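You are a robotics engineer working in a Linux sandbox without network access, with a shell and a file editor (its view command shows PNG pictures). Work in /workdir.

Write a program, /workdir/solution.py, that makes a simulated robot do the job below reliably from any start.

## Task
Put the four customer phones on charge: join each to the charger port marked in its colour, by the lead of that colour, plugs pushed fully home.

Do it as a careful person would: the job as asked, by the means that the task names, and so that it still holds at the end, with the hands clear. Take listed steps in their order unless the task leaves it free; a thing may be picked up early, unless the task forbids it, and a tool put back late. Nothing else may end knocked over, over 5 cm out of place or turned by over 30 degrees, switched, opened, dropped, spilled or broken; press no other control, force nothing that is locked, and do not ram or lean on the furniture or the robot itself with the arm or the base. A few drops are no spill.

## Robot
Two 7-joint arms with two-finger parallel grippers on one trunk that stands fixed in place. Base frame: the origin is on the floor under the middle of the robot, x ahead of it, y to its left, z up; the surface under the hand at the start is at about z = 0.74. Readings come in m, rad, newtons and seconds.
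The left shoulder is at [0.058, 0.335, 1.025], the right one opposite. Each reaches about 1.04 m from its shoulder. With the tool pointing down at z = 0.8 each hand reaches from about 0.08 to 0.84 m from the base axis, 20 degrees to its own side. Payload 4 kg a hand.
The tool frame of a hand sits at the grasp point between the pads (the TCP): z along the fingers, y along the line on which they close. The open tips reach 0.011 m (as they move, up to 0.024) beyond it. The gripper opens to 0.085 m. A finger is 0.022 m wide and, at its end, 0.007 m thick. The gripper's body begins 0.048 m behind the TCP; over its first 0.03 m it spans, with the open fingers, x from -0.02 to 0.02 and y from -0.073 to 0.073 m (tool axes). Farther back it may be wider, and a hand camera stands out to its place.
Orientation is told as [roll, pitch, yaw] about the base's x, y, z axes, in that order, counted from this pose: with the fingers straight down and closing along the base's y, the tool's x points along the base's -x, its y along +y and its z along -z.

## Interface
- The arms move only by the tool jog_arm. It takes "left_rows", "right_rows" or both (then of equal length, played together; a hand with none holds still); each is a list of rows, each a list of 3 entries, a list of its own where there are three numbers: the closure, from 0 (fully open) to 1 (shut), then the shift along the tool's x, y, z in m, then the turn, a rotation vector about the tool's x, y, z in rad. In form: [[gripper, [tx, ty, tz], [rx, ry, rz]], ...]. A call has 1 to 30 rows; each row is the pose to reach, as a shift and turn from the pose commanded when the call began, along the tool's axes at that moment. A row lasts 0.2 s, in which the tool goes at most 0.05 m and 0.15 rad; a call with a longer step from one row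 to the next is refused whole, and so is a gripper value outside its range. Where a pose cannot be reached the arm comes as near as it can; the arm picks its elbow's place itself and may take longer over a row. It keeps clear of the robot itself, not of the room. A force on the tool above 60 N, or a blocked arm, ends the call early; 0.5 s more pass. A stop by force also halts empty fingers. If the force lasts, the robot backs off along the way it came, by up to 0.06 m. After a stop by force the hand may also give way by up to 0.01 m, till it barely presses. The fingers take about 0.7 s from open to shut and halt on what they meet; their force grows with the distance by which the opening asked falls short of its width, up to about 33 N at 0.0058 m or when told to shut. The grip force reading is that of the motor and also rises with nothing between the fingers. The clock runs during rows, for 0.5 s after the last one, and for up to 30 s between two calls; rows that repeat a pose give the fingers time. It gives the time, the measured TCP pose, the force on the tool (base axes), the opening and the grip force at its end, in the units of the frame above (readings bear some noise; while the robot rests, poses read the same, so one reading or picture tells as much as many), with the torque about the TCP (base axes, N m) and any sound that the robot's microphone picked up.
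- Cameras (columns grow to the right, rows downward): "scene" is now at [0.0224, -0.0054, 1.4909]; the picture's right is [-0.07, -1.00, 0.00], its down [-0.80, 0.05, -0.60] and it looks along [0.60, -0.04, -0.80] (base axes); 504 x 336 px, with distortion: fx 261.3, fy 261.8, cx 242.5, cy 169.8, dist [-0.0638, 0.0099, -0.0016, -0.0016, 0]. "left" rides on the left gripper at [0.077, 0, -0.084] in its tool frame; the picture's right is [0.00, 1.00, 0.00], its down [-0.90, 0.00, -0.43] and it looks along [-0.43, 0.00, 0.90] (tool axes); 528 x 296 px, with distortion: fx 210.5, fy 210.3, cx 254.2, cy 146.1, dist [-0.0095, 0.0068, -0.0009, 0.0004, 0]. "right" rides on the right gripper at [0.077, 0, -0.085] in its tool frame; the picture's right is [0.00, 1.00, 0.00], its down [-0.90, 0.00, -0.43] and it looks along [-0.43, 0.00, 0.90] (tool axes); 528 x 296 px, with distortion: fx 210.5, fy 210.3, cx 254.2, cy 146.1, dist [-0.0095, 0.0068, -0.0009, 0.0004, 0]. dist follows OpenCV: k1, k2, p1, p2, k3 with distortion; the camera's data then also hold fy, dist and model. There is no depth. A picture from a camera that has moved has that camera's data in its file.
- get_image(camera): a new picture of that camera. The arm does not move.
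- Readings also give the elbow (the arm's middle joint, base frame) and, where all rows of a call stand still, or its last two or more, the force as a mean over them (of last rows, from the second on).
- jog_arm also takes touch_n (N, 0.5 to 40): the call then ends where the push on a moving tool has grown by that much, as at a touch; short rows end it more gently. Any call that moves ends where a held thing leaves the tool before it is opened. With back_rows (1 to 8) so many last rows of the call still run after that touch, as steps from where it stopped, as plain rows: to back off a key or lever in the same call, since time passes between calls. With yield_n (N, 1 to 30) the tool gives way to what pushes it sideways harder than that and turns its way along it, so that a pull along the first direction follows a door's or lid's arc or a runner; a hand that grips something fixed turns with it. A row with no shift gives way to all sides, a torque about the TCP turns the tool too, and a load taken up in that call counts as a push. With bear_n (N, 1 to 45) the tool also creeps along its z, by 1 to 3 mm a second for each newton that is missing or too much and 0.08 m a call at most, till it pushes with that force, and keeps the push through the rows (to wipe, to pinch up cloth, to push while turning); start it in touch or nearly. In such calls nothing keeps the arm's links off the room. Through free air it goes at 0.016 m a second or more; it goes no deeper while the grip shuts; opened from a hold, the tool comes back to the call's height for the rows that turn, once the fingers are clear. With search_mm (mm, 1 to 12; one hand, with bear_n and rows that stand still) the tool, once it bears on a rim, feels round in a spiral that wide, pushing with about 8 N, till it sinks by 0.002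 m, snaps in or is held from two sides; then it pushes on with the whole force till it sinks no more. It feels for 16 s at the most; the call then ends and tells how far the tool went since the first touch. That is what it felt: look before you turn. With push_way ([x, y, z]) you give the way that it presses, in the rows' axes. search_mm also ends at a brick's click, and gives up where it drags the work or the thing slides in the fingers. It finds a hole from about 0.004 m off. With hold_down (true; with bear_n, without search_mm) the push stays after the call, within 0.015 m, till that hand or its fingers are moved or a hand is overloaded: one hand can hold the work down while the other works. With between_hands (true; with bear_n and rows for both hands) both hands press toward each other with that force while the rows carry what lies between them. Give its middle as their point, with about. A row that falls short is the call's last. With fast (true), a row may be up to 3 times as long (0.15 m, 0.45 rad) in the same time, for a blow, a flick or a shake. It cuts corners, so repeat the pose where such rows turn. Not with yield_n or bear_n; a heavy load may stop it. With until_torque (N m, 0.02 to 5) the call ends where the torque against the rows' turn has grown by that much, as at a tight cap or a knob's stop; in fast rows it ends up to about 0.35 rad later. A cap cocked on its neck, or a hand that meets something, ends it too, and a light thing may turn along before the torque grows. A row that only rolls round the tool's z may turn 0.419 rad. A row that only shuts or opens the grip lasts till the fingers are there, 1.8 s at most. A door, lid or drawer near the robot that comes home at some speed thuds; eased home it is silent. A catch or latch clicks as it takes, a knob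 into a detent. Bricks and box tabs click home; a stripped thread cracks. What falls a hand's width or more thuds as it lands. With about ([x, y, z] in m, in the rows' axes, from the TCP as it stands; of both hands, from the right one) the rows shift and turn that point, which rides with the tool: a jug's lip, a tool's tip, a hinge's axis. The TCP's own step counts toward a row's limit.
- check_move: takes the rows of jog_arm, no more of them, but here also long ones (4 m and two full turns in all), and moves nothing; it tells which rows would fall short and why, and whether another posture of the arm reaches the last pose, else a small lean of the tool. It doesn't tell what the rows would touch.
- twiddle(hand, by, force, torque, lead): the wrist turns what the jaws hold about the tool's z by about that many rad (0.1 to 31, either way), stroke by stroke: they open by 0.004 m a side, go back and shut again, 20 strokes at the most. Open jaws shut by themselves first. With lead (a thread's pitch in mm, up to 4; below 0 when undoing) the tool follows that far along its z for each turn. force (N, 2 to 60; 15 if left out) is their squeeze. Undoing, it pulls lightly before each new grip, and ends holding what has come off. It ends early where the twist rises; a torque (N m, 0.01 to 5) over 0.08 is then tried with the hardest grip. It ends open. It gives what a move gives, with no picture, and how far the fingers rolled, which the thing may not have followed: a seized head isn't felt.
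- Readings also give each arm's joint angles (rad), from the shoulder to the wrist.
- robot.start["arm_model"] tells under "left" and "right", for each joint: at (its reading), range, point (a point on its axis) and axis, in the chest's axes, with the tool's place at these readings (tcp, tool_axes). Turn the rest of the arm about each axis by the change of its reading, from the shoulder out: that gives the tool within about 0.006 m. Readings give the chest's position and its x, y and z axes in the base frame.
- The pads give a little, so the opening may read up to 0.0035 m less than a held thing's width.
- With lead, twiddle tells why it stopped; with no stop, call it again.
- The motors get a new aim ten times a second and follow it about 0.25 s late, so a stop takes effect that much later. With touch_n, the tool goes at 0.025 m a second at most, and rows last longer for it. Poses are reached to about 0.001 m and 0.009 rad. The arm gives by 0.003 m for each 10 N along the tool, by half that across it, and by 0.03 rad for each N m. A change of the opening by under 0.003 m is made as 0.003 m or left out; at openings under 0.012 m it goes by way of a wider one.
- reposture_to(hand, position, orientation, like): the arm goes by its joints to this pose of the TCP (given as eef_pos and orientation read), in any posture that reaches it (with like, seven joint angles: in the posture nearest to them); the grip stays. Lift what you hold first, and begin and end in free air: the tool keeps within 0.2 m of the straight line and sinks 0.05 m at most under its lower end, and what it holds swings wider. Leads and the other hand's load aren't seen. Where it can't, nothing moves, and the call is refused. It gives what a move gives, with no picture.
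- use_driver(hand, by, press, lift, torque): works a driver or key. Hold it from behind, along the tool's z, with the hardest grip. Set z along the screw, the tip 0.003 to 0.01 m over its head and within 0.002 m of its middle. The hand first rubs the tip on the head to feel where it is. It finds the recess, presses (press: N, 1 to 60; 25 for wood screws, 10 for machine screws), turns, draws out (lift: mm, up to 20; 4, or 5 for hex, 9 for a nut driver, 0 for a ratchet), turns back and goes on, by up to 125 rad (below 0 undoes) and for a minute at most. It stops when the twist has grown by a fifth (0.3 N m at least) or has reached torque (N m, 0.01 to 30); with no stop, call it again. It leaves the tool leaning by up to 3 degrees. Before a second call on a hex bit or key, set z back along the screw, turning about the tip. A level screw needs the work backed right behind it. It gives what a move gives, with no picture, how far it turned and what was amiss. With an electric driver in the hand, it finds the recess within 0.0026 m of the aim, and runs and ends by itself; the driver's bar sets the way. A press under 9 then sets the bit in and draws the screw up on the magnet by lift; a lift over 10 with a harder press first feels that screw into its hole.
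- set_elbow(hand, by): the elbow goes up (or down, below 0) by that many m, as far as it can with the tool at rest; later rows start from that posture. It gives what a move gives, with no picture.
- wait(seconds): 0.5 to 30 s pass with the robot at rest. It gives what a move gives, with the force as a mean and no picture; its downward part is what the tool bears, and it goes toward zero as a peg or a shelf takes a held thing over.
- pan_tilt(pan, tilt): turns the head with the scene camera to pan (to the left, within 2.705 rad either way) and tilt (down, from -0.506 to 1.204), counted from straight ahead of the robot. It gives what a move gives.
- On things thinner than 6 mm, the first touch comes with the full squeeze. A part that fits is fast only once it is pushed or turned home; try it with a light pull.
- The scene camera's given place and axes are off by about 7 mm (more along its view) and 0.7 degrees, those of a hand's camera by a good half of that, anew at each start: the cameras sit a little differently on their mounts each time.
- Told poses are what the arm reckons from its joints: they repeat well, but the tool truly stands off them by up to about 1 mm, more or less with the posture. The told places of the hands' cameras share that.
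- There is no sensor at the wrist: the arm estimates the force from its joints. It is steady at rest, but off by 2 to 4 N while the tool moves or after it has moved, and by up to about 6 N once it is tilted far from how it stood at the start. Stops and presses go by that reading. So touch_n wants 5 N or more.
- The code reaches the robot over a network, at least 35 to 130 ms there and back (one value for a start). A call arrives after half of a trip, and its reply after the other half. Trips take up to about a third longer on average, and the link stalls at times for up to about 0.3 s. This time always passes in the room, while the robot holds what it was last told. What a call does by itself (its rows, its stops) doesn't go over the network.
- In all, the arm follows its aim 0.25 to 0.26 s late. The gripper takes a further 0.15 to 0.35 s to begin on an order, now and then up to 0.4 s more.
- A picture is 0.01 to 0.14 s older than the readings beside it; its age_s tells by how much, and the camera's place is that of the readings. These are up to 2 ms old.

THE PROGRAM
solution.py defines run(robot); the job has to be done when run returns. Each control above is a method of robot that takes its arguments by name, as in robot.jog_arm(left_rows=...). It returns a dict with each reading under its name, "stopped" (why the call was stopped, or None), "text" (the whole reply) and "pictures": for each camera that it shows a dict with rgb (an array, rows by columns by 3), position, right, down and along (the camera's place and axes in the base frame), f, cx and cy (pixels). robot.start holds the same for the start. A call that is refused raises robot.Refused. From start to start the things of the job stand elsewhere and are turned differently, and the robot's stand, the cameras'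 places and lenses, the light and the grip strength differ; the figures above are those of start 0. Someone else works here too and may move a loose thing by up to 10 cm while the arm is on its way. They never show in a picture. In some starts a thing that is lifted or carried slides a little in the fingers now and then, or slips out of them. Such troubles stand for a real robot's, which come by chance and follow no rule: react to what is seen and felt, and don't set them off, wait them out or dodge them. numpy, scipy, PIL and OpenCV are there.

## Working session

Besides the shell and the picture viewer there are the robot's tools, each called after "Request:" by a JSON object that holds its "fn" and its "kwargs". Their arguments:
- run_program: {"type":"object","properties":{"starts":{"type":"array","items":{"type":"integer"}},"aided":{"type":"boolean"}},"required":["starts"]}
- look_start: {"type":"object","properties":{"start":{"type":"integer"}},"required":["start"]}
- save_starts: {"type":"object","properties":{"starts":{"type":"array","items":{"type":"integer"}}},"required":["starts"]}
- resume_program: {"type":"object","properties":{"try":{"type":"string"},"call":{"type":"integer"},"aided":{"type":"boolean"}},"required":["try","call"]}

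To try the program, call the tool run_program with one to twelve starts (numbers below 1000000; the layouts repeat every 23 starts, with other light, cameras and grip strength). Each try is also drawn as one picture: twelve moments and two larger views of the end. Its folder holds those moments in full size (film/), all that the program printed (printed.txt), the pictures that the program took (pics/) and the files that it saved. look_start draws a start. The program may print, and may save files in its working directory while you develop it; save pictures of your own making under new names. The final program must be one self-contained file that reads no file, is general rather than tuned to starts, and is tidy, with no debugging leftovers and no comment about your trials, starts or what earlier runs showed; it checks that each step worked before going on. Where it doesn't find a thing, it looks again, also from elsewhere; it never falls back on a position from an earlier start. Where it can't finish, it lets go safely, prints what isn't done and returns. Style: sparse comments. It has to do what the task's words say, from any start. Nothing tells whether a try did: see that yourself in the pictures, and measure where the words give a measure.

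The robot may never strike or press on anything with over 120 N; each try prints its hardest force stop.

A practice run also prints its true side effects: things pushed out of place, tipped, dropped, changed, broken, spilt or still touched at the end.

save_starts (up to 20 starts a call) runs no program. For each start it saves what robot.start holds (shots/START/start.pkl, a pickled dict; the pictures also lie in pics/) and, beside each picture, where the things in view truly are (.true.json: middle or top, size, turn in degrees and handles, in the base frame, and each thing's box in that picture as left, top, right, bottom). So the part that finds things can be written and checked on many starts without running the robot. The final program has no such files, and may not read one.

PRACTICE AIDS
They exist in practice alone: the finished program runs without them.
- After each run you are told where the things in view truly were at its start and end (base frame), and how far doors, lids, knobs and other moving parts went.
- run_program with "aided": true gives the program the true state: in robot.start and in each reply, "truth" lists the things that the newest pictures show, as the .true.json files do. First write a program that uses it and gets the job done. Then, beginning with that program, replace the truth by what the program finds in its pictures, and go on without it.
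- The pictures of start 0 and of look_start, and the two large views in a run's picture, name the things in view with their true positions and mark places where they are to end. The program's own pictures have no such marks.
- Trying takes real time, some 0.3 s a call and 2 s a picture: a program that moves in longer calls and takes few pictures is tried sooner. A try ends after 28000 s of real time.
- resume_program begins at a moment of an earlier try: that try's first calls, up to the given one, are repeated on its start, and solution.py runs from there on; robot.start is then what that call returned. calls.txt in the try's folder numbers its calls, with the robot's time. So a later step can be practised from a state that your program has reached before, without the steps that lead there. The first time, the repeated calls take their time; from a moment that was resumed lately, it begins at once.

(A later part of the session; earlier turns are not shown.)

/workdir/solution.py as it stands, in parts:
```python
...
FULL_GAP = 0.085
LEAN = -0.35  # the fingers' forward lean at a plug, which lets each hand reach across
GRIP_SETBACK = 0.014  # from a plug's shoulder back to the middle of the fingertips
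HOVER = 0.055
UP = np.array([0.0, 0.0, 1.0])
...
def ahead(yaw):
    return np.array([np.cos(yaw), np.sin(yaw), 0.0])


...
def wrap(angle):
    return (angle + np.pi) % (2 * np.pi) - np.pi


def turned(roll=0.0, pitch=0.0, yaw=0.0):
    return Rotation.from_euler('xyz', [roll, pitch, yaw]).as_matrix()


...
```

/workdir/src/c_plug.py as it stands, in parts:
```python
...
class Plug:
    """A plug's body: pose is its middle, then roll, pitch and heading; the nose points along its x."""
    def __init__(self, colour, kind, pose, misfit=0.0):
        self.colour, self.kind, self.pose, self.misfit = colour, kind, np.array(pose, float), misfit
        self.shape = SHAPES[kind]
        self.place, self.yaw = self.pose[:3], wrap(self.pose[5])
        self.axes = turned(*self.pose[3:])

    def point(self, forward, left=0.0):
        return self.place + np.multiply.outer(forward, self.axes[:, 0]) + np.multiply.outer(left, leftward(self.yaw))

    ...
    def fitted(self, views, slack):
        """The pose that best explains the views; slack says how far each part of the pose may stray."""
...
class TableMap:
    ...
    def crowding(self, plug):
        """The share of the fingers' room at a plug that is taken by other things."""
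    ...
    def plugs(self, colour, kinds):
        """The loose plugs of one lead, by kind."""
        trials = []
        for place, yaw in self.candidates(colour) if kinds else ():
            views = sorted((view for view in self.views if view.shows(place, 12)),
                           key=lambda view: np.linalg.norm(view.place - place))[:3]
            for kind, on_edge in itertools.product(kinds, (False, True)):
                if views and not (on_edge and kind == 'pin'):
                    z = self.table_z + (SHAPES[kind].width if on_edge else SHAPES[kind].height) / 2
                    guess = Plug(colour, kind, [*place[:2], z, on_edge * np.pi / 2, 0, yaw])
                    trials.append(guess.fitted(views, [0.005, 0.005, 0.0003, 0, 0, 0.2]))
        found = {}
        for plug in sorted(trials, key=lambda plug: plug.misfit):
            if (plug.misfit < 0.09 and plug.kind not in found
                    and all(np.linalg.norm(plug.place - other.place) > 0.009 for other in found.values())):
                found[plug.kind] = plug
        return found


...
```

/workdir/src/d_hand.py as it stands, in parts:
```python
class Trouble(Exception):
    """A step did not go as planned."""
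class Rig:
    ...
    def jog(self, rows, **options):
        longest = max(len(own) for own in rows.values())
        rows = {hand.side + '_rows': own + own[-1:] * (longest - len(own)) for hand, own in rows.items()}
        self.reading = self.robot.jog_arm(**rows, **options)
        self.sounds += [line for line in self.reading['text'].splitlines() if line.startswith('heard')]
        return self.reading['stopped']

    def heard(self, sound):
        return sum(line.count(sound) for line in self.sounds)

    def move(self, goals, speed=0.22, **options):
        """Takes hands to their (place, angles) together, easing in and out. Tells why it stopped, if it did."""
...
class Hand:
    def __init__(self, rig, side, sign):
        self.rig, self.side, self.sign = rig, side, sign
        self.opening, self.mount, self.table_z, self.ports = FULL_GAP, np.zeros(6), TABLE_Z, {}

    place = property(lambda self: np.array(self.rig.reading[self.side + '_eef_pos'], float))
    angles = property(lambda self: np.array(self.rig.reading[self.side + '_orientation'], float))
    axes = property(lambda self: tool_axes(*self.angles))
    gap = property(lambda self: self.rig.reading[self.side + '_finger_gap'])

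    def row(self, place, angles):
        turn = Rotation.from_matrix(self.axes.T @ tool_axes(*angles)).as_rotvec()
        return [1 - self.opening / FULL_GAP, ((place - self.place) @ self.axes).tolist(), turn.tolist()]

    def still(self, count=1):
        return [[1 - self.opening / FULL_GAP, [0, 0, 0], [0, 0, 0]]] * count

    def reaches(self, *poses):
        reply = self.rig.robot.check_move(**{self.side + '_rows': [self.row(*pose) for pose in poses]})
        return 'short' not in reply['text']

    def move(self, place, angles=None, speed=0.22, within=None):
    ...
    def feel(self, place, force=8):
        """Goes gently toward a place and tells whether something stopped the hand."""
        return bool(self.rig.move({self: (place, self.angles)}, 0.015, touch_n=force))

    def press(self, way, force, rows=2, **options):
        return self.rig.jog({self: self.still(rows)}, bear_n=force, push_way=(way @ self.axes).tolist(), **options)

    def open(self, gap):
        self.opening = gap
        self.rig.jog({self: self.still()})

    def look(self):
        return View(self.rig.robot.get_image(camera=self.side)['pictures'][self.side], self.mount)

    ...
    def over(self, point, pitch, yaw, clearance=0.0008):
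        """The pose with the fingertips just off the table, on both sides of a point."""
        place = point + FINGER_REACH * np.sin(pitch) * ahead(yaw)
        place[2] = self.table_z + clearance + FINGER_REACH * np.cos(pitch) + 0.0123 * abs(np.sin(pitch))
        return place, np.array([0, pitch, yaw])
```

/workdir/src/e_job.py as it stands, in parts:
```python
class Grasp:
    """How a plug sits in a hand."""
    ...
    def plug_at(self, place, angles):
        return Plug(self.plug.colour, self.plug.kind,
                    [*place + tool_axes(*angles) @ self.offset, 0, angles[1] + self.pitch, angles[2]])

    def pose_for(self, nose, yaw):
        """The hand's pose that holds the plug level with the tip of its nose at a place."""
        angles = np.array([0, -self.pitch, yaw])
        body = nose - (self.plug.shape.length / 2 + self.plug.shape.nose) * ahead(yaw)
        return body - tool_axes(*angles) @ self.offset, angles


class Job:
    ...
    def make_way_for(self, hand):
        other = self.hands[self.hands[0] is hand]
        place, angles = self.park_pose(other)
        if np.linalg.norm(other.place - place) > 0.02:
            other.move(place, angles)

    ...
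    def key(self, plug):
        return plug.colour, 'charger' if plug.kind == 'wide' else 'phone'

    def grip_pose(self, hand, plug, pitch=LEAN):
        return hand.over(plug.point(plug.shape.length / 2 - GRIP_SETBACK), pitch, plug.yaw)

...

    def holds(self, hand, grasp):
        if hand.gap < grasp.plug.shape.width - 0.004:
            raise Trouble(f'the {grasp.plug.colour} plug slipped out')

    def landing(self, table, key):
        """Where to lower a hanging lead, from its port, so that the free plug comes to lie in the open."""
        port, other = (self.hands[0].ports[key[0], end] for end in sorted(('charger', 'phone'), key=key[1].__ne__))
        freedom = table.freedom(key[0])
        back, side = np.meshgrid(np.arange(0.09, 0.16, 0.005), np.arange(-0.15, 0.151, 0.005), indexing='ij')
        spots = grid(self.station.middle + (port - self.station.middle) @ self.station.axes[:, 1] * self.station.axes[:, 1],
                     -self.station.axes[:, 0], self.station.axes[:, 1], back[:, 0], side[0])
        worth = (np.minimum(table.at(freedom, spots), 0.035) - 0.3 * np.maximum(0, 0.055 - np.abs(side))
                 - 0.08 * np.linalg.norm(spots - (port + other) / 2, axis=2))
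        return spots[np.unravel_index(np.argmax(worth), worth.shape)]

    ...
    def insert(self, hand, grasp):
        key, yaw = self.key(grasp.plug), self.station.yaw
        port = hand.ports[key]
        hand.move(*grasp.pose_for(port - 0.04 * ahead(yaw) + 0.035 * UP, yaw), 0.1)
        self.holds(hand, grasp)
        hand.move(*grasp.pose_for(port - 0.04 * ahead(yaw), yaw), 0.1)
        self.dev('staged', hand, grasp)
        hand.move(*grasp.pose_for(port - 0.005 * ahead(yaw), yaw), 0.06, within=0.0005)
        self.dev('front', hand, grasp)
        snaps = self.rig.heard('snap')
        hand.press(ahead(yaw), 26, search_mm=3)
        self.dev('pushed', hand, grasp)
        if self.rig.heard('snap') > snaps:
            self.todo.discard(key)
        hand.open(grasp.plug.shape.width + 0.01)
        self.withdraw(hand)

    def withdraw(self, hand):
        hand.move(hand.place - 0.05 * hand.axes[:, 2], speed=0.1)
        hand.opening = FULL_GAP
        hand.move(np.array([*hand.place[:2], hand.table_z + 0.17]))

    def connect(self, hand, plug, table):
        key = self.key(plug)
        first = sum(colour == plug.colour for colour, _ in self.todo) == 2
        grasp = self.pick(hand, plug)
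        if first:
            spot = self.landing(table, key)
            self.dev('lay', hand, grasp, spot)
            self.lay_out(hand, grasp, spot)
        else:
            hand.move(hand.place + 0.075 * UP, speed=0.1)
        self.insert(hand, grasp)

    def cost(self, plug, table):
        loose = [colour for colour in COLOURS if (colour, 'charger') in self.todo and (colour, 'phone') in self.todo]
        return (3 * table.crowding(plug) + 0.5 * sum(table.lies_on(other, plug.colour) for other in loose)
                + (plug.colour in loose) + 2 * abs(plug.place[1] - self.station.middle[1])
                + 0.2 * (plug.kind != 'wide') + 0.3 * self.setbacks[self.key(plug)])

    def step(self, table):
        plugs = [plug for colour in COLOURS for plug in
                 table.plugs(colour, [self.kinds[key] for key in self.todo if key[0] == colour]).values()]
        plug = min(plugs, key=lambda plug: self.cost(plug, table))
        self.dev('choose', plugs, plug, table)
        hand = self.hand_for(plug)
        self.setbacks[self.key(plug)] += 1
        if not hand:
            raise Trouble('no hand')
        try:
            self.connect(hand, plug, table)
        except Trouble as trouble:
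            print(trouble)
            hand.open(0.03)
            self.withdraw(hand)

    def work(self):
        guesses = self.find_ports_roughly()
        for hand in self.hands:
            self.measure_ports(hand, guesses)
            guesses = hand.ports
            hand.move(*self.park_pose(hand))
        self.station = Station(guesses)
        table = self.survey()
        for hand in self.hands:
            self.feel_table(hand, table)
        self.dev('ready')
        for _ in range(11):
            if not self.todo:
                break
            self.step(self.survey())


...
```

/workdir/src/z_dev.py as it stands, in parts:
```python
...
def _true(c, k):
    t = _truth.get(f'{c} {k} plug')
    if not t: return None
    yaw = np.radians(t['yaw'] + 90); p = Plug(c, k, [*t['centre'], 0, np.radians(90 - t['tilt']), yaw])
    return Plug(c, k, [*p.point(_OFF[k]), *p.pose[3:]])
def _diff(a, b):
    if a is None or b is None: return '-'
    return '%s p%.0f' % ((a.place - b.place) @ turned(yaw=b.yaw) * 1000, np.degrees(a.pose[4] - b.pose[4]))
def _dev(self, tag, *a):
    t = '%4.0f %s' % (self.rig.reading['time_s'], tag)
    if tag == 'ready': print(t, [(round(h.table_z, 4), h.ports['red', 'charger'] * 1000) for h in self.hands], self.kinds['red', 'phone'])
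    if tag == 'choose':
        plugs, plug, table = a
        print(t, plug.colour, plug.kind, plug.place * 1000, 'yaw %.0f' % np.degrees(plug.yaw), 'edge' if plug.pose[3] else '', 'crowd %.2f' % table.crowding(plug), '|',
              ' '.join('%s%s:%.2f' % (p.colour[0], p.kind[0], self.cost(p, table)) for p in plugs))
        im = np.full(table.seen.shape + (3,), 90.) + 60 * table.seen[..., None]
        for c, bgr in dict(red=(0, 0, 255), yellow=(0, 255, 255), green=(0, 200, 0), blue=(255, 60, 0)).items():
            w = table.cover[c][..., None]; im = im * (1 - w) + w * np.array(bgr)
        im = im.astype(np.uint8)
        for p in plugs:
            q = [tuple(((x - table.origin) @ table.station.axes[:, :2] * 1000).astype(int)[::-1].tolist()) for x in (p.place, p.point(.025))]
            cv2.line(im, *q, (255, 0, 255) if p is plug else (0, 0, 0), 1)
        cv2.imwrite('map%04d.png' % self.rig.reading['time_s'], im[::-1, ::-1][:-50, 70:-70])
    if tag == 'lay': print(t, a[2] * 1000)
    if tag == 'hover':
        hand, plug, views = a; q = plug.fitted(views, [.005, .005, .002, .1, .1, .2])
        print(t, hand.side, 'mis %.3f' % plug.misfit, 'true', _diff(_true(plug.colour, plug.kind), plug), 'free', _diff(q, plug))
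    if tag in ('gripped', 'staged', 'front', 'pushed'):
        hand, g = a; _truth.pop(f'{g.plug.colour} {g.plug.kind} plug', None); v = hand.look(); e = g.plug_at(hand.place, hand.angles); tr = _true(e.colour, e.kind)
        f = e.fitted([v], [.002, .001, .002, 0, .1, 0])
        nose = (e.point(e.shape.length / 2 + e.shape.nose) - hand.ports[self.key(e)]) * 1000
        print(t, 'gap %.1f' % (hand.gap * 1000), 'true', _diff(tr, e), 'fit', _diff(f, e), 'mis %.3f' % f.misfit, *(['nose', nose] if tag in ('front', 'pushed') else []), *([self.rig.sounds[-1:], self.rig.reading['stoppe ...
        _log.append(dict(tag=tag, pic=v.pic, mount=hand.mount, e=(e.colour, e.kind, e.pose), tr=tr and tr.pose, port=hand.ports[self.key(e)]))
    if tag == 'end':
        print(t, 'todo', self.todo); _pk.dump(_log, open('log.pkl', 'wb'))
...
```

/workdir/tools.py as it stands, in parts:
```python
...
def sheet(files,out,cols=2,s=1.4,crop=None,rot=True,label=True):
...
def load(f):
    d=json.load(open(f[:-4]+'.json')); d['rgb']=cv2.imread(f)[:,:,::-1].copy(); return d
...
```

```bash
cd /workdir && ls runs/019_start0 runs/019_start0/* | head -120; cat runs/019_start0/printed.txt; tail -50 runs/019_start0/calls.txt | cut -c1-220
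```

```text
runs/019_start0/calls.txt
runs/019_start0/film.png
runs/019_start0/log.pkl
runs/019_start0/map0084.png
runs/019_start0/map0135.png
runs/019_start0/map0174.png
runs/019_start0/map0233.png
runs/019_start0/printed.txt
runs/019_start0/solution.py

runs/019_start0:
calls.txt
film
film.png
log.pkl
map0084.png
map0135.png
map0174.png
map0233.png
pics
printed.txt
solution.py

runs/019_start0/film:
00_0s.png
01_20s.png
02_31s.png
03_53s.png
04_72s.png
05_89s.png
06_101s.png
07_125s.png
08_147s.png
09_174s.png
10_195s.png
11_237s.png

runs/019_start0/pics:
000_left.json
000_left.png
000_right.json
000_right.png
000_scene.json
000_scene.png
002_left.json
002_left.png
003_right.json
003_right.png
007_left.json
007_left.png
009_left.json
009_left.png
011_left.json
011_left.png
014_left.json
014_left.png
016_left.json
016_left.png
018_left.json
018_left.png
021_left.json
021_left.png
025_right.json
025_right.png
028_right.json
028_right.png
030_right.json
030_right.png
032_right.json
032_right.png
035_right.json
035_right.png
037_right.json
037_right.png
039_right.json
039_right.png
044_left.json
044_left.png
045_right.json
045_right.png
049_left.json
049_left.png
050_right.json
050_right.png
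069_left.json
069_left.png
070_right.json
070_right.png
074_left.json
074_left.png
075_right.json
075_right.png
082_right.json
082_right.png
084_right.json
084_right.png
089_right.json
089_right.png
098_right.json
098_right.png
102_right.json
102_right.png
105_right.json
105_right.png
112_left.json
112_left.png
113_right.json
113_right.png
116_left.json
116_left.png
117_right.json
117_right.png
123_right.json
123_right.png
126_right.json
126_right.png
130_right.json
130_right.png
135_right.json
135_right.png
  79 ready [(np.float64(0.7394), array([658.1,  30.1, 758.5])), (np.float64(0.7397), array([659.9,  30.8, 759.6]))] small
  85 choose yellow wide [562.8 -19.1 746.9] yaw 32  crowd 0.00 | rw:1.16 rs:1.26 yp:1.33 yw:1.04 gw:1.99 bp:1.65 bw:1.35
  97 hover right mis 0.011 true [-1.   1.2  0.3] p0 free [-0.4  0.1  0.5] p-2
 101 gripped gap 16.0 true [-1.   1.6  0.3] p0 fit [-1.7  0.1  1.5] p-2 mis 0.022
 101 lay [570.1 -87.1 759.6]
 115 staged gap 16.0 true [-1.7  0.6  0.2] p0 fit [-1.7  0.2  1.8] p-1 mis 0.011
 119 front gap 16.0 true [-1.   0.5  0.4] p0 fit [-1.9  0.1  2.7] p-5 mis 0.055 nose [-4.6 -0.   0.1]
 125 pushed gap 16.0 true [-2.9 -0.2  0.7] p-6 fit [-4.4  0.3  7. ] p-32 mis 0.050 nose [10.1  0.6 -3.9] ['heard: snap'] stopped in row 2 (right hand): it sank and bears again, or is held from two sides; the commanded pose is now the measured one
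 136 choose yellow pin [ 585.3 -102.8  748.6] yaw -19  crowd 0.00 | rw:1.16 rs:1.26 yp:0.40 gw:1.49 bp:1.65 bw:1.35
 147 hover right mis 0.007 true [-2.6 -0.1 -0.2] p0 free [-2.1  0.2  1.7] p1
 152 gripped gap 9.2 true [-2.6  0.1  0.8] p0 fit [ 0.2  0.  -0. ] p-3 mis 0.013
 157 staged gap 8.8 true [-2.2  1.   1.2] p0 fit [ 4.  -0.  -0.9] p-6 mis 0.032
 159 front gap 8.8 true [-2.1  0.7  1.3] p0 fit [ 2.5 -0.1  2.3] p-35 mis 0.070 nose [-4.6 -0.1 -0.2]
 164 pushed gap 8.8 true [-2.6  0.8  2.1] p-5 fit [-0.7  0.3  7. ] p-39 mis 0.040 nose [14.7  0.7 -5.1] ['heard: snap'] stopped in row 2 (right hand): it sank and bears again, or is held from two sides; the commanded pose is now the measured one
 174 choose red wide [593.5  79.6 748.4] yaw -10  crowd 0.00 | rw:1.16 rs:1.26 gw:1.49 bp:1.65 bw:1.35
 185 hover left mis 0.005 true [-0.8  0.8  0.6] p0 free [-1.3 -0.2  1.1] p0
 189 gripped gap 16.0 true [-0.8  0.8  0.6] p0 fit [-0.1 -0.2  0.4] p-2 mis 0.008
 189 lay [569.6  84.9 759.6]
 202 staged gap 16.0 true [-0.6  1.1  1.4] p-0 fit [-0.  -0.2  0.5] p-2 mis 0.009
 204 front gap 16.0 true [-0.4  0.8  1.3] p-0 fit [-0.3 -0.3  0.7] p-5 mis 0.035 nose [-5.2  0.2  0.2]
 222 pushed gap 16.0 true [-2.1  1.1  0.3] p11 fit [-2.3 -0.4  3.6] p-15 mis 0.145 nose [5.5 0.  4.6] ['heard: snap'] None
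 233 choose red small [585.9  72.9 745.1] yaw 82  crowd 0.00 | rs:1.35 gw:1.49 bp:1.65 bw:1.35
no hand
 233 end todo {('green', 'charger'), ('blue', 'charger'), ('green', 'phone'), ('red', 'phone'), ('blue', 'phone'), ('red', 'charger')}
113 158.9 s jog_arm
114 158.9 s get_image
115 163.7 s jog_arm
116 163.7 s get_image
117 165.0 s jog_arm
118 166.6 s jog_arm
119 168.2 s jog_arm
120 170.8 s jog_arm
121 171.8 s jog_arm
122 171.8 s get_image
123 171.9 s get_image
124 173.4 s jog_arm
125 174.3 s jog_arm
126 174.4 s get_image
127 174.5 s get_image
128 177.7 s check_move
129 180.0 s jog_arm
130 181.8 s jog_arm
131 183.3 s jog_arm
132 183.4 s get_image
133 184.6 s jog_arm
134 184.7 s get_image
135 185.8 s jog_arm
136 187.5 s jog_arm
137 188.9 s jog_arm
138 188.9 s get_image
139 190.4 s jog_arm
140 194.0 s jog_arm
141 194.9 s jog_arm
142 198.5 s jog_arm
143 201.0 s jog_arm
144 202.4 s jog_arm
145 202.4 s get_image
146 204.1 s jog_arm
147 204.1 s get_image
148 221.8 s jog_arm
149 221.8 s get_image
150 223.7 s jog_arm
151 225.3 s jog_arm
152 227.1 s jog_arm
153 229.7 s jog_arm
154 230.6 s jog_arm
155 230.7 s get_image
156 230.8 s get_image
157 232.2 s jog_arm
158 233.2 s jog_arm
159 233.2 s get_image
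160 233.4 s get_image
161 236.7 s check_move
162 236.7 s check_move
```

View /workdir/start0/pics/000_scene.png

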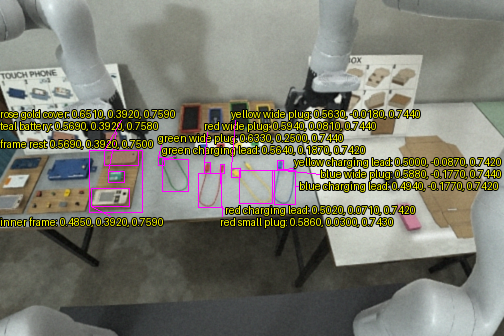

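```bash
cd /workdir && ls runs/019_start0/pics | grep png | tail -14 && python -c "
from tools import *
import glob
fs=sorted(glob.glob('runs/019_start0/pics/*.png'))
L=pickle.load(open('runs/019_start0/log.pkl','rb'))
ims=[l['pic']['rgb'][:,:,::-1].copy() for l in L if l['tag'] in('staged','front','pushed')]
sheet(ims,'v/a.png',cols=3,s=2.6,crop=(170,90,340,220))
"
```

```text
146_left.png
147_right.png
151_left.png
152_right.png
157_left.png
160_left.png
164_left.png
172_left.png
174_left.png
177_left.png
183_left.png
184_right.png
187_left.png
188_right.png
```

View /workdir/v/a.png

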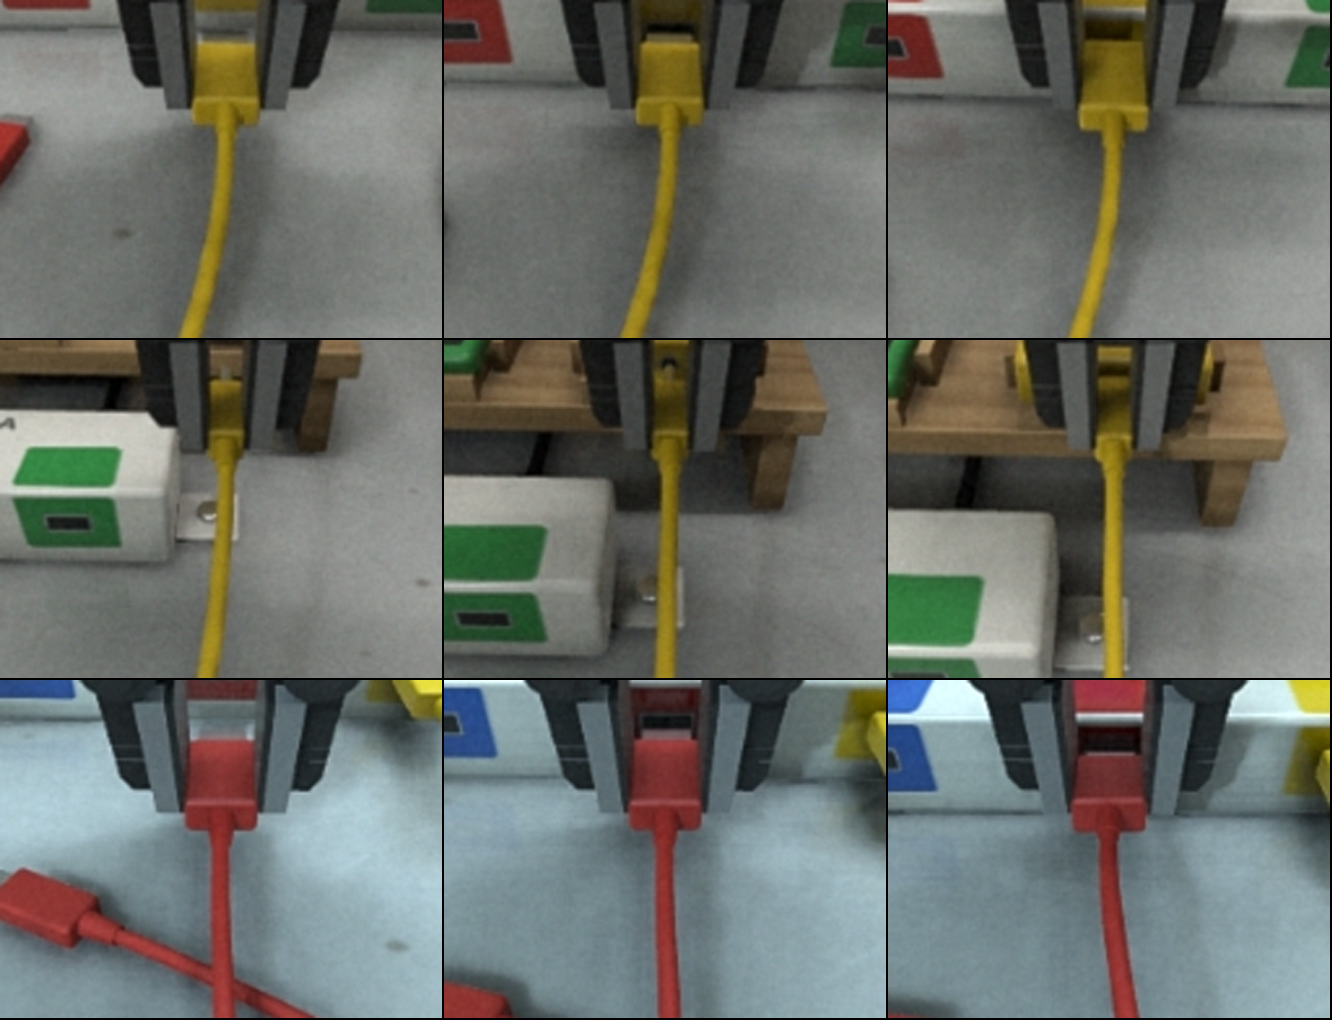

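```bash
cd /workdir && python - <<'E'
import re
p='src/d_hand.py'; s=open(p).read()
s=s.replace("""    gap = property(""","""    force = property(lambda self: np.array(self.rig.reading[self.side + '_ft_force'], float))
    gap = property(""")
s=s.replace('''    def press(self, way, force, rows=2, **options):
        return self.rig.jog({self: self.still(rows)}, bear_n=force, push_way=(way @ self.axes).tolist(), **options)
''','''    def shift(self, by):
        """Moves the hand's aim, which under load lies ahead of the hand."""
        return self.rig.jog({self: [[1 - self.opening / FULL_GAP, (by @ self.axes).tolist(), [0, 0, 0]]] * 2})

    def push(self, way, travel, force):
        """Pushes in short steps until something snaps, within limits of travel and force. Tells whether it did."""
        start, rest, snaps, aim = self.place, self.force, self.rig.heard('snap'), 0
        self.trace = []
        while (self.rig.heard('snap') == snaps and (rest - self.force) @ way < force
               and (self.place - start) @ way < travel and aim < travel + 0.03):
            aim += 0.003
            if self.shift(0.003 * way):
                break
            self.trace.append((self.place - start, self.force - rest))
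        else:
            self.shift(((self.place - start) @ way - aim) * way)
        return self.rig.heard('snap') > snaps
''')
open(p,'w').write(s)

p='src/e_job.py'; s=open(p).read()
a=s.index("    def grip_pose("); b=s.index("    def holds(")
s=s[:a]+'''    def grip_pose(self, hand, plug, pitch, turn=0):
        return hand.over(plug.point(plug.shape.length / 2 - GRIP_SETBACK), pitch, wrap(plug.yaw + turn + 1) - 1)

    def nearest_hands(self, y):
        return sorted(self.hands, key=lambda hand: -hand.sign * y)

    def hand_for(self, plug):
        """A hand and a lean with which the plug can be both taken and put in."""
        port = self.hands[0].ports[self.key(plug)]
        for pitch, hand in itertools.product((LEAN, LEAN - 0.2), self.nearest_hands(plug.place[1] + port[1])):
            place, angles = self.grip_pose(hand, plug, pitch)
            seated = Grasp(plug, place, angles).pose_for(port + 0.025 * ahead(self.station.yaw), self.station.yaw)
            if not plug.on_edge and hand.reaches((place + HOVER * UP, angles), (place, angles), (seated[0] + 0.02 * UP, seated[1])):
                return hand, pitch
        return None, None

    def pick(self, hand, plug, pitch, turn=0):
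        self.make_way_for(hand)
        place, angles = self.grip_pose(hand, plug, pitch, turn)
        hand.opening = plug.across + 0.008
        hand.move(place + 0.12 * UP, angles)
        views = []
        for height in (HOVER, 0.02):
            hand.move(place + height * UP, angles, 0.12, within=0.002)
            views.append(hand.look())
            level = Plug(plug.colour, plug.kind, [*plug.place[:2], hand.table_z + plug.tall / 2, *plug.pose[3:]])
            plug = level.fitted(views[-1:], [0.005, 0.005, 0, 0, 0, 0.2])
            if plug.misfit > 0.1:
                raise Trouble(f'the {plug.colour} plug is not where it was')
            place, angles = self.grip_pose(hand, plug, pitch, turn)
        self.dev('hover', hand, plug, views)
        hand.move(place + 0.011 * UP, angles, 0.06, within=0.0008)
        if hand.feel(place) and hand.place[2] > place[2] + 0.001:
            raise Trouble(f'something lies in the way at the {plug.colour} plug')
        hand.open(0)
        if abs(hand.gap - plug.across) > 0.0012:
            raise Trouble(f'the {plug.colour} plug was not gripped cleanly')
        grasp = Grasp(plug, hand.place, hand.angles)
        self.dev('gripped', hand, grasp)
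        return grasp

    def straighten(self, plug, table):
        """Lays a plug down anew, flat and pointing more nearly ahead."""
        spot = self.landing(table, (plug.colour, 'phone' if plug.kind == 'wide' else 'charger'))
        for turn, pitch, hand in itertools.product((0, np.pi), (LEAN, 0, -LEAN), self.nearest_hands(plug.place[1])):
            place, angles = self.grip_pose(hand, plug, pitch, turn)
            if not hand.reaches((place + HOVER * UP, angles), (place, angles)):
                continue
            for heading in (0, 0.3, 0.6) if turn else (0,):
                goal, turned_to = hand.over(spot, pitch, heading - turn, 0.002)
                if hand.reaches((place + HOVER * UP, angles), (goal + HOVER * UP, (angles + turned_to) / 2), (goal, turned_to)):
                    self.dev('straighten', hand, turn, pitch, heading, spot)
                    self.pick(hand, plug, pitch, turn)
                    hand.move(hand.place + 0.04 * UP, speed=0.1)
                    hand.move(goal + 0.04 * UP, turned_to, 0.1)
                    if plug.on_edge:
                        hand.move(goal + 0.015 * UP, turned_to + [0.75 * hand.sign, 0, 0], 0.1)
                    else:
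                        hand.feel(goal)
                    hand.open(plug.shape.width + 0.012)
                    return self.withdraw(hand)
        raise Trouble(f'the {plug.colour} plug is out of reach')

'''+s[b:]
s=s.replace("if hand.gap < grasp.plug.shape.width - 0.004:","if hand.gap < grasp.plug.across - 0.004:")
s=s.replace("- 0.3 * np.maximum(0, 0.055 - np.abs(side))","- 0.3 * np.maximum(0, 0.055 - np.abs(side)) - 0.02 * (side > 0)")
s=s.replace('''        snaps = self.rig.heard('snap')
        hand.press(ahead(yaw), 26, search_mm=3)
        self.dev('pushed', hand, grasp)
        if self.rig.heard('snap') > snaps:
            self.todo.discard(key)
''','''        if hand.push(ahead(yaw), 0.005 + grasp.plug.shape.nose + 0.004, 28):
            self.todo.discard(key)
        self.dev('pushed', hand, grasp)
''')
s=s.replace("def connect(self, hand, plug, table):","def connect(self, hand, plug, pitch, table):").replace("grasp = self.pick(hand, plug)\n","grasp = self.pick(hand, plug, pitch)\n")
a=s.index("        hand = self.hand_for(plug)"); b=s.index("    def work(")
s=s[:a]+'''        hand, pitch = self.hand_for(plug)
        self.setbacks[self.key(plug)] += 1
        try:
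            if hand:
                self.connect(hand, plug, pitch, table)
            else:
                self.straighten(plug, table)
        except Trouble as trouble:
            print(trouble)
            for hand in self.hands:
                if hand.opening < FULL_GAP:
                    hand.open(0.03)
                    self.withdraw(hand)

'''+s[b:]
s=s.replace("        plug = min(plugs, key","        if not plugs:\n            raise Trouble('no plug found')\n        plug = min(plugs, key").replace("range(11)","range(13)")
open(p,'w').write(s)

p='src/c_plug.py'; s=open(p).read()
s=s.replace("""        self.axes = turned(*self.pose[3:])
""","""        self.axes, self.on_edge = turned(*self.pose[3:]), abs(self.pose[3]) > np.pi / 4
        self.across, self.tall = self.shape[2:0:-1] if self.on_edge else self.shape[1:3]
""")
s=s.replace("[0.005, 0.005, 0.0003, 0, 0, 0.2]","[0.005, 0.005, 0.00015, 0, 0, 0.2]")
open(p,'w').write(s)

p='src/z_dev.py'; s=open(p).read()
a=s.index("def _dev(")
s=s[:a]+'''_full = open('full.txt', 'w')
def _p(*a): print(*a, file=_full, flush=True)
def _dev(self, tag, *a):
    t = '%4.0f %s' % (self.rig.reading['time_s'], tag)
    if tag == 'ready': _p(t, [(round(h.table_z, 4), h.ports['red', 'charger'] * 1000) for h in self.hands], self.kinds['red', 'phone'])
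    if tag == 'choose':
        plugs, plug, table = a
        _p(t, plug.colour, plug.kind, plug.place * 1000, 'yaw %.0f' % np.degrees(plug.yaw), 'edge' if plug.pose[3] else '', 'crowd %.2f' % table.crowding(plug), '|',
              ' '.join('%s%s:%.2f' % (p.colour[0], p.kind[0], self.cost(p, table)) for p in plugs))
        im = np.full(table.seen.shape + (3,), 90.) + 60 * table.seen[..., None]
        for c, bgr in dict(red=(0, 0, 255), yellow=(0, 255, 255), green=(0, 200, 0), blue=(255, 60, 0)).items():
            w = table.cover[c][..., None]; im = im * (1 - w) + w * np.array(bgr)
        im = im.astype(np.uint8)
        for p in plugs:
            q = [tuple(((x - table.origin) @ table.station.axes[:, :2] * 1000).astype(int)[::-1].tolist()) for x in (p.place, p.point(.025))]
            cv2.line(im, *q, (255, 0, 255) if p is plug else (0, 0, 0), 1)
        cv2.imwrite('map%04d.png' % self.rig.reading['time_s'], im[::-1, ::-1][:-50, 70:-70])
    if tag == 'lay': _p(t, a[2] * 1000)
    if tag == 'straighten': _p(t, a[0].side, *a[1:4], a[4] * 1000)
    if tag == 'hover':
        hand, plug, views = a
        _p(t, hand.side, 'mis %.3f' % plug.misfit, 'true', _diff(_true(plug.colour, plug.kind), plug))
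    if tag in ('gripped', 'staged', 'front', 'pushed'):
        hand, g = a; _truth.pop(f'{g.plug.colour} {g.plug.kind} plug', None); v = hand.look(); e = g.plug_at(hand.place, hand.angles); tr = _true(e.colour, e.kind)
        nose = (e.point(e.shape.length / 2 + e.shape.nose) - hand.ports[self.key(e)]) * 1000
        _p(t, 'gap %.1f' % (hand.gap * 1000), 'true', _diff(tr, e), *(['nose', nose] if tag in ('front', 'pushed') else []))
        if tag == 'pushed': _p('    ', 'SNAP' if self.key(e) not in self.todo else 'NOSNAP', e.kind, ' '.join('%.1f/%.0f' % (d[0] * 1000 - 5, -f[0]) for d, f in hand.trace), '| end', hand.trace[-1][0] * 1000, hand.trace[-1][1])
        _log.append(dict(tag=tag, t=self.rig.reading['time_s'], pic=v.pic, mount=hand.mount, e=(e.colour, e.kind, e.pose), tr=tr and tr.pose, port=hand.ports[self.key(e)], place=hand.place, angles=hand.angles))
    if tag == 'end':
        print(t, 'todo', self.todo, self.rig.sounds.count('heard: snap'), [x for x in self.rig.sounds if x != 'heard: snap']); _pk.dump(_log, open('log.pkl', 'wb'))
Job.dev = _dev
'''
open(p,'w').write(s)
E
cat src/[a-z]_*.py > solution.py && python -c "import ast;ast.parse(open('solution.py').read())"; rm -f full.txt
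```

```text
(no output)
```

Request:
{"fn": "run_program", "kwargs": {"starts": [0,1,4,10], "aided": true}}

```text
start 0: the program ran to its end; ended at 290 s after 262 calls; force stops 0; side effects: none; picture: runs/020_start0/film.png
truly, at the start (base frame, m): green charging lead middle [0.564, 0.187, 0.742]; green wide plug middle [0.633, 0.25, 0.744], turned -64.0 degrees; green small plug middle [0.657, 0.203, 0.743], turned -64.0 degrees; red charging lead middle [0.502, 0.071, 0.742]; red wide plug middle [0.594, 0.081, 0.744], turned -100.0 degrees; red small plug middle [0.586, 0.03, 0.743], turned -100.0 degrees; yellow charging lead middle [0.5, -0.087, 0.742]; yellow wide plug middle [0.563, -0.018, 0.744], turned -59.0 degrees; yellow pin plug middle [0.593, -0.061, 0.744], turned -59.0 degrees; blue charging lead middle [0.494, -0.177, 0.742]; blue wide plug middle [0.588, -0.177, 0.744], turned -106.0 degrees; blue pin plug middle [0.577, -0.228, 0.744], turned -106.0 degrees; inner frame middle [0.485, 0.392, 0.759], turned -90.0 degrees; teal battery middle [0.569, 0.392, 0.758], turned -90.0 degrees; frame rest middle [0.569, 0.392, 0.75], turned -90.0 degrees; rose gold cover middle [0.651, 0.392, 0.759], turned -90.0 degrees
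truly, at the end (base frame, m): green charging lead middle [0.564, 0.187, 0.742]; green wide plug middle [0.633, 0.25, 0.744], turned -64.0 degrees; green small plug middle [0.657, 0.203, 0.743], turned -64.0 degrees; red charging lead middle [0.502, 0.071, 0.742]; red wide plug middle [0.594, 0.081, 0.744], turned -100.0 degrees; red small plug middle [0.586, 0.03, 0.743], turned -100.0 degrees; yellow charging lead middle [0.536, -0.037, 0.746]; yellow wide plug middle [0.646, -0.03, 0.759], turned -90.0 degrees; yellow pin plug middle [0.59, -0.107, 0.744], turned -110.0 degrees; blue charging lead middle [0.58, 0.039, 0.779]; blue wide plug middle [0.539, -0.053, 0.749], turned 26.0 degrees; blue pin plug middle [0.713, 0.047, 0.797], turned -90.0 degrees; yellow customer phone middle [0.783, -0.141, 0.798], turned -90.0 degrees; red customer phone middle [0.796, 0.141, 0.795], turned -90.0 degrees; blue customer phone middle [0.781, 0.047, 0.797], turned -90.0 degrees; green customer phone middle [0.799, -0.047, 0.795], turned -90.0 degrees
the red plug is not where it was
the green plug is out of reach
the red plug is not where it was
the green plug is out of reach
no plug found
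 290 end todo {('green', 'charger'), ('red', 'phone'), ('blue', 'charger'), ('green', 'phone'), ('red', 'charger'), ('yellow', 'phone')} 2 []

start 1: the program ran to its end; ended at 627 s after 509 calls; force stops 0; side effects: none; picture: runs/020_start1/film.png
truly, at the start (base frame, m): green charging lead middle [0.507, 0.147, 0.742]; green wide plug middle [0.57, 0.216, 0.744], turned -58.0 degrees; green small plug middle [0.598, 0.172, 0.743], turned -58.0 degrees; red charging lead middle [0.468, 0.066, 0.742]; red wide plug middle [0.557, 0.091, 0.744], turned -91.0 degrees; red small plug middle [0.558, 0.039, 0.743], turned -91.0 degrees; yellow charging lead middle [0.462, -0.022, 0.742]; yellow wide plug middle [0.555, -0.012, 0.744], turned -100.0 degrees; yellow pin plug middle [0.549, -0.064, 0.744], turned -100.0 degrees; blue charging lead middle [0.448, -0.157, 0.742]; blue wide plug middle [0.542, -0.157, 0.744], turned -106.0 degrees; blue pin plug middle [0.531, -0.208, 0.744], turned -106.0 degrees; inner frame middle [0.485, 0.392, 0.759], turned -90.0 degrees; teal battery middle [0.569, 0.392, 0.758], turned -90.0 degrees; frame rest middle [0.569, 0.392, 0.75], turned -90.0 degrees; red customer phone middle [0.796, 0.141, 0.795], turned -90.0 degrees
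truly, at the end (base frame, m): green charging lead middle [0.615, -0.048, 0.794]; green wide plug middle [0.645, -0.093, 0.759], turned 89.0 degrees; green small plug middle [0.712, -0.047, 0.795], turned 90.0 degrees; red charging lead middle [0.609, 0.105, 0.773]; red wide plug middle [0.646, 0.031, 0.759], turned -91.0 degrees; red small plug middle [0.711, 0.141, 0.795], turned -89.0 degrees; yellow charging lead middle [0.643, -0.064, 0.796]; yellow wide plug middle [0.646, -0.031, 0.759], turned -88.0 degrees; yellow pin plug middle [0.714, -0.141, 0.798], turned -90.0 degrees; blue charging lead middle [0.6, 0.045, 0.766]; blue wide plug middle [0.646, 0.094, 0.759], turned -90.0 degrees; blue pin plug middle [0.714, 0.047, 0.797], turned -90.0 degrees; green customer phone middle [0.799, -0.047, 0.795], turned -90.0 degrees; blue customer phone middle [0.781, 0.047, 0.797], turned -90.0 degrees; yellow customer phone middle [0.783, -0.141, 0.798], turned -90.0 degrees; inner frame middle [0.485, 0.392, 0.759], turned -90.0 degrees
truly, parts that move: brown return box left side turns from 90 (shut) to 0 (open) degrees: 0 at the start, 0 to 0 on the way, 0 at the end; brown return box left back ear turns from 90 (shut) to 0 (open) degrees: 0 at the start, 0 to 0 on the way, 0 at the end
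the green plug is out of reach
the green plug is not where it was
 627 end todo set() 8 []

start 4: the program ran to its end; ended at 620 s after 506 calls; force stops 0; side effects: none; picture: runs/020_start4/film.png
truly, at the start (base frame, m): green charging lead middle [0.596, 0.121, 0.742]; green wide plug middle [0.671, 0.178, 0.744], turned -69.0 degrees; green small plug middle [0.69, 0.129, 0.743], turned -69.0 degrees; red charging lead middle [0.539, -0.048, 0.742]; red wide plug middle [0.6, 0.022, 0.744], turned -57.0 degrees; red small plug middle [0.629, -0.021, 0.743], turned -57.0 degrees; yellow charging lead middle [0.498, -0.083, 0.743]; yellow wide plug middle [0.59, -0.068, 0.745], turned -98.0 degrees; yellow pin plug middle [0.587, -0.121, 0.744], turned -98.0 degrees; blue charging lead middle [0.531, -0.227, 0.742]; blue wide plug middle [0.625, -0.221, 0.744], turned -102.0 degrees; blue pin plug middle [0.617, -0.272, 0.744], turned -102.0 degrees; inner frame middle [0.485, 0.342, 0.759], turned -90.0 degrees; teal battery middle [0.569, 0.342, 0.758], turned -90.0 degrees; frame rest middle [0.569, 0.342, 0.75], turned -90.0 degrees; rose gold cover middle [0.651, 0.342, 0.759], turned -90.0 degrees
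truly, at the end (base frame, m): green charging lead middle [0.622, -0.059, 0.776]; green wide plug middle [0.564, -0.121, 0.748], turned 128.0 degrees; green small plug middle [0.708, -0.097, 0.794], turned -91.0 degrees; red charging lead middle [0.611, 0.055, 0.766]; red wide plug middle [0.646, -0.018, 0.759], turned -92.0 degrees; red small plug middle [0.711, 0.091, 0.794], turned -88.0 degrees; yellow charging lead middle [0.607, -0.165, 0.761]; yellow wide plug middle [0.646, -0.081, 0.758], turned -90.0 degrees; blue charging lead middle [0.532, 0.019, 0.747]; blue wide plug middle [0.646, 0.044, 0.759], turned -90.0 degrees; blue pin plug middle [0.572, -0.08, 0.744], turned -130.0 degrees; blue customer phone middle [0.781, -0.003, 0.797], turned -90.0 degrees; red customer phone middle [0.796, 0.091, 0.795], turned -90.0 degrees; green customer phone middle [0.799, -0.097, 0.795], turned -90.0 degrees; yellow customer phone middle [0.783, -0.191, 0.798], turned -90.0 degrees; black charger middle [0.487, -0.596, 0.751], turned -96.0 degrees
the yellow plug is not where it was
the yellow plug is not where it was
the green plug is out of reach
the green plug is out of reach
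 620 end todo {('blue', 'phone'), ('green', 'charger'), ('green', 'phone')} 5 []

start 10: the program ran to its end; ended at 619 s after 486 calls; force stops 0; side effects: none; picture: runs/020_start10/film.png
truly, at the start (base frame, m): green charging lead middle [0.437, 0.067, 0.742]; green wide plug middle [0.516, 0.116, 0.744], turned -75.0 degrees; green small plug middle [0.531, 0.066, 0.743], turned -75.0 degrees; red charging lead middle [0.513, 0.08, 0.743]; red wide plug middle [0.604, 0.112, 0.744], turned -96.0 degrees; red small plug middle [0.6, 0.06, 0.743], turned -96.0 degrees; yellow charging lead middle [0.51, -0.082, 0.742]; yellow wide plug middle [0.586, -0.028, 0.744], turned -71.0 degrees; yellow pin plug middle [0.606, -0.076, 0.744], turned -71.0 degrees; blue charging lead middle [0.519, -0.207, 0.742]; blue wide plug middle [0.593, -0.149, 0.744], turned -68.0 degrees; blue pin plug middle [0.616, -0.196, 0.744], turned -68.0 degrees; yellow customer phone middle [0.783, -0.141, 0.798], turned -90.0 degrees; black charger middle [0.487, -0.546, 0.751], turned -96.0 degrees; leaflet middle [0.794, -0.499, 0.873], turned -90.0 degrees; inner frame middle [0.485, 0.392, 0.759], turned -90.0 degrees
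truly, at the end (base frame, m): green charging lead middle [0.6, -0.065, 0.781]; green wide plug middle [0.646, -0.093, 0.759], turned -90.0 degrees; green small plug middle [0.712, -0.047, 0.795], turned -90.0 degrees; red charging lead middle [0.63, 0.049, 0.791]; red wide plug middle [0.646, 0.031, 0.759], turned -90.0 degrees; red small plug middle [0.711, 0.141, 0.794], turned -89.0 degrees; yellow charging lead middle [0.621, -0.059, 0.808]; yellow wide plug middle [0.646, -0.03, 0.759], turned -90.0 degrees; yellow pin plug middle [0.714, -0.14, 0.798], turned -91.0 degrees; blue charging lead middle [0.606, 0.036, 0.76]; blue wide plug middle [0.646, 0.094, 0.758], turned -90.0 degrees; blue pin plug middle [0.714, 0.047, 0.797], turned -89.0 degrees; red customer phone middle [0.796, 0.142, 0.795], turned -90.0 degrees; blue customer phone middle [0.781, 0.047, 0.797], turned -90.0 degrees; green customer phone middle [0.799, -0.047, 0.795], turned -90.0 degrees; black charger middle [0.487, -0.546, 0.751], turned -96.0 degrees
truly, parts that move: brown return box left side turns from 90 (shut) to 0 (open) degrees: 0 at the start, 0 to 0 on the way, 0 at the end; brown return box left back ear turns from 90 (shut) to 0 (open) degrees: 0 at the start, 0 to 0 on the way, 0 at the end
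the red plug is not where it was
the red plug is not where it was
 619 end todo set() 8 []
```

```bash
cd /workdir && for s in 0 1 4 10; do echo == $s; grep -A1 -h pushed runs/020_start$s/full.txt | grep -v '^--' | cut -c1-230; done
```

```text
== 0
 129 pushed gap 16.0 true [-1.6  0.2 -0.2] p1 nose [ 9.2  0.1 -0.2]
     SNAP wide -2.5/-0 0.3/-0 1.9/3 2.8/7 4.5/11 6.2/12 9.4/13 | end [14.4 -0.2  0.3] [-12.9  -5.1   4.6]
 233 pushed gap 9.2 true [-1.5  0.   0.2] p-0 nose [13.7 -0.1 -0.7]
     SNAP pin -2.4/-0 0.8/-0 3.4/1 4.8/4 7.8/5 8.9/8 10.1/12 10.7/16 14.1/15 | end [19.1  1.3 -0.2] [-15.3  -3.7   3.5]
== 1
 135 pushed gap 15.8 true [-1.7 -0.3  1.1] p2 nose [10.4  0.6 -0. ]
     SNAP wide -2.6/-0 0.4/1 2.6/4 3.6/6 4.2/10 5.9/11 6.9/16 10.7/16 | end [15.7  1.   0.1] [-15.5  -2.5   5.7]
 185 pushed gap 8.6 true [-1.2  0.2  0.6] p0 nose [15.6  0.4  0.5]
     SNAP pin -2.1/0 0.5/-0 3.3/2 5.0/4 8.1/5 9.1/8 10.1/12 11.4/16 15.4/12 | end [20.4  0.2 -0.1] [-12.1  -2.3   0.4]
 241 pushed gap 15.8 true [-2.2 -0.1  0.8] p1 nose [10.8  0.2 -1.1]
     SNAP wide -2.0/1 0.9/0 2.6/4 3.4/7 4.2/11 5.6/13 7.8/14 10.5/16 | end [15.5 -0.5 -0.3] [-15.6   3.2   3.1]
 284 pushed gap 11.9 true [-2.4 -0.1  1. ] p3 nose [8.8 0.4 0.1]
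     SNAP small -2.2/-1 1.0/-1 3.0/2 3.2/6 5.7/8 8.5/8 | end [13.5  0.1 -0.3] [-7.7  0.4  2.4]
 374 pushed gap 15.8 true [-1.9 -0.3  1.3] p2 nose [10.5  0.4 -0.8]
     SNAP wide -2.8/-0 0.2/0 2.2/4 3.3/6 3.8/10 5.6/14 5.8/19 8.9/18 10.3/21 | end [15.3 -0.3 -0.2] [-20.8   5.6   7.1]
 422 pushed gap 9.4 true [-1.6  0.   0.7] p-0 nose [15.9  0.2  0.2]
     SNAP pin -2.1/1 0.8/1 3.8/1 4.9/4 6.2/6 9.1/6 10.0/11 11.0/15 11.8/18 16.1/17 | end [21.1  0.1 -1.4] [-17.3   5.4   3.8]
 491 pushed gap 11.9 true [-9.1  0.1  2.7] p-10 nose [10.1  0.3  1.3]
     NOSNAP small -2.3/-0 0.8/-0 1.0/5 1.5/10 1.6/14 2.0/19 3.4/22 5.0/24 7.9/24 10.0/24 10.3/31 | end [15.3 -1.9 -3.8] [-31.    8.7   2.6]
 554 pushed gap 15.8 true [-1.  -0.2  0.4] p1 nose [ 9.7  0.6 -0.3]
     SNAP wide -2.0/1 1.4/1 3.1/3 4.8/6 6.1/10 7.4/12 10.0/12 | end [15.   0.7 -0.4] [-12.5  -0.4   2.8]
 623 pushed gap 11.9 true [-3.7 -0.   0.4] p2 nose [ 9.1  0.6 -0.1]
     SNAP small -1.5/-0 1.6/1 3.3/4 4.3/7 5.0/10 7.7/10 9.6/13 | end [14.6  0.8  0.1] [-13.4  -3.9   3.8]
== 4
 178 pushed gap 8.8 true [-0.7 -0.1  0.2] p0 nose [14.8 -0.1 -0.5]
     SNAP pin -2.6/-1 0.7/-1 3.4/-1 6.1/1 8.1/2 10.1/3 11.7/8 14.7/8 | end [19.7 -0.1 -0.1] [-8.4 -1.8  1.1]
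 338 pushed gap 16.0 true [-1.2  0.2  0.9] p3 nose [10.8 -0.6  0. ]
     SNAP wide -1.7/-1 0.8/0 3.6/0 4.8/4 6.5/8 7.3/11 9.9/11 11.4/13 | end [16.4 -1.1 -0.1] [-12.7   3.9   6.1]
 385 pushed gap 12.0 true [-0.8 -0.1  1.4] p-0 nose [9.8 0.4 0.2]
     SNAP small -2.2/-2 1.4/-1 2.8/1 4.3/6 4.9/9 6.1/13 10.2/10 | end [15.2 -0.7 -0.9] [-10.3   0.8   2.9]
 438 pushed gap 16.0 true [-3.  -0.2  1.6] p-3 nose [12.   0.2 -2.9]
     SNAP wide -2.0/0 0.9/2 3.4/1 4.5/5 5.5/8 6.0/14 6.2/19 8.9/19 9.1/23 13.4/21 | end [18.4  0.1 -1.6] [-21.2  -2.4   4.1]
 546 pushed gap 12.0 true [-5.5  0.6  2.4] p-8 nose [10.6 -0.7 -0.6]
     NOSNAP small -2.0/-1 0.8/-1 2.7/3 3.5/7 4.5/8 4.7/14 5.1/17 7.4/18 9.5/22 11.8/24 | end [16.8 -1.4 -3.7] [-23.7  12.7   3.4]
 614 pushed gap 16.0 true [-1.1  0.1  0.5] p1 nose [10.7 -0.3 -0.7]
     SNAP wide -2.8/1 0.1/0 2.9/1 3.9/5 5.1/8 6.4/10 9.3/10 11.0/14 | end [16.  -1.1 -0.1] [-13.5   3.8   2.3]
== 10
 172 pushed gap 16.0 true [-0.5  0.1  1. ] p-0 nose [ 9.7 -0.2 -0.8]
     SNAP wide -1.5/-1 1.0/-1 2.6/2 3.1/6 4.0/11 5.5/14 8.4/14 10.5/17 | end [15.5 -0.3 -0.4] [-17.    3.9   4. ]
 221 pushed gap 8.7 true [-0.1  0.3  1.1] p1 nose [14.8  0.6  0.7]
     SNAP pin -1.8/-0 1.2/0 3.7/2 5.4/4 8.3/6 9.1/9 10.0/14 11.1/19 15.0/16 | end [20.  -0.5  0.3] [-15.7   2.4   3.6]
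 279 pushed gap 16.0 true [-1.3 -0.1  0.4] p2 nose [10.4 -0.2 -0.2]
     SNAP wide -2.1/0 0.7/0 2.9/2 4.5/6 5.2/8 6.6/12 7.3/14 11.4/13 | end [16.4 -0.1 -0.2] [-13.1   1.6   2.5]
 413 pushed gap 16.0 true [-1.8 -0.4  0.7] p0 nose [10.3 -0.  -0.4]
     SNAP wide -1.9/-0 1.1/-0 2.5/2 3.5/6 5.0/10 5.8/13 9.5/12 | end [14.5  0.1  0.3] [-11.5  -3.9   2.5]
 460 pushed gap 8.7 true [-1.5  0.4  0.9] p0 nose [15.5  0.1 -0.7]
     SNAP pin -2.1/1 0.8/1 3.6/2 5.2/6 6.3/8 9.4/9 10.1/12 11.1/17 12.0/22 16.1/21 | end [21.1 -0.2 -0.8] [-20.6  -4.1   3.2]
 518 pushed gap 16.0 true [-2.6 -0.4  1.3] p-1 nose [11.   0.2 -1. ]
     SNAP wide -2.6/0 0.9/1 3.1/4 4.6/8 5.1/12 6.9/14 7.0/18 11.7/16 | end [16.7  0.4 -0.7] [-16.2  -3.7   4.1]
 567 pushed gap 12.2 true [-1.  -0.5  1. ] p0 nose [ 8.1  0.1 -0.3]
     SNAP small -2.8/0 0.9/1 1.8/5 2.8/8 3.3/14 4.2/17 6.9/16 8.8/20 | end [13.8  0.9  0.3] [-20.2  -5.5   7.9]
 614 pushed gap 12.2 true [-1.9 -0.5  1.3] p-4 nose [ 8.3  0.1 -0.9]
     SNAP small -2.4/-0 0.4/2 1.7/4 2.6/9 3.3/14 5.4/16 5.8/22 8.6/20 | end [13.6 -0.6 -1. ] [-20.1   2.    5.5]
```

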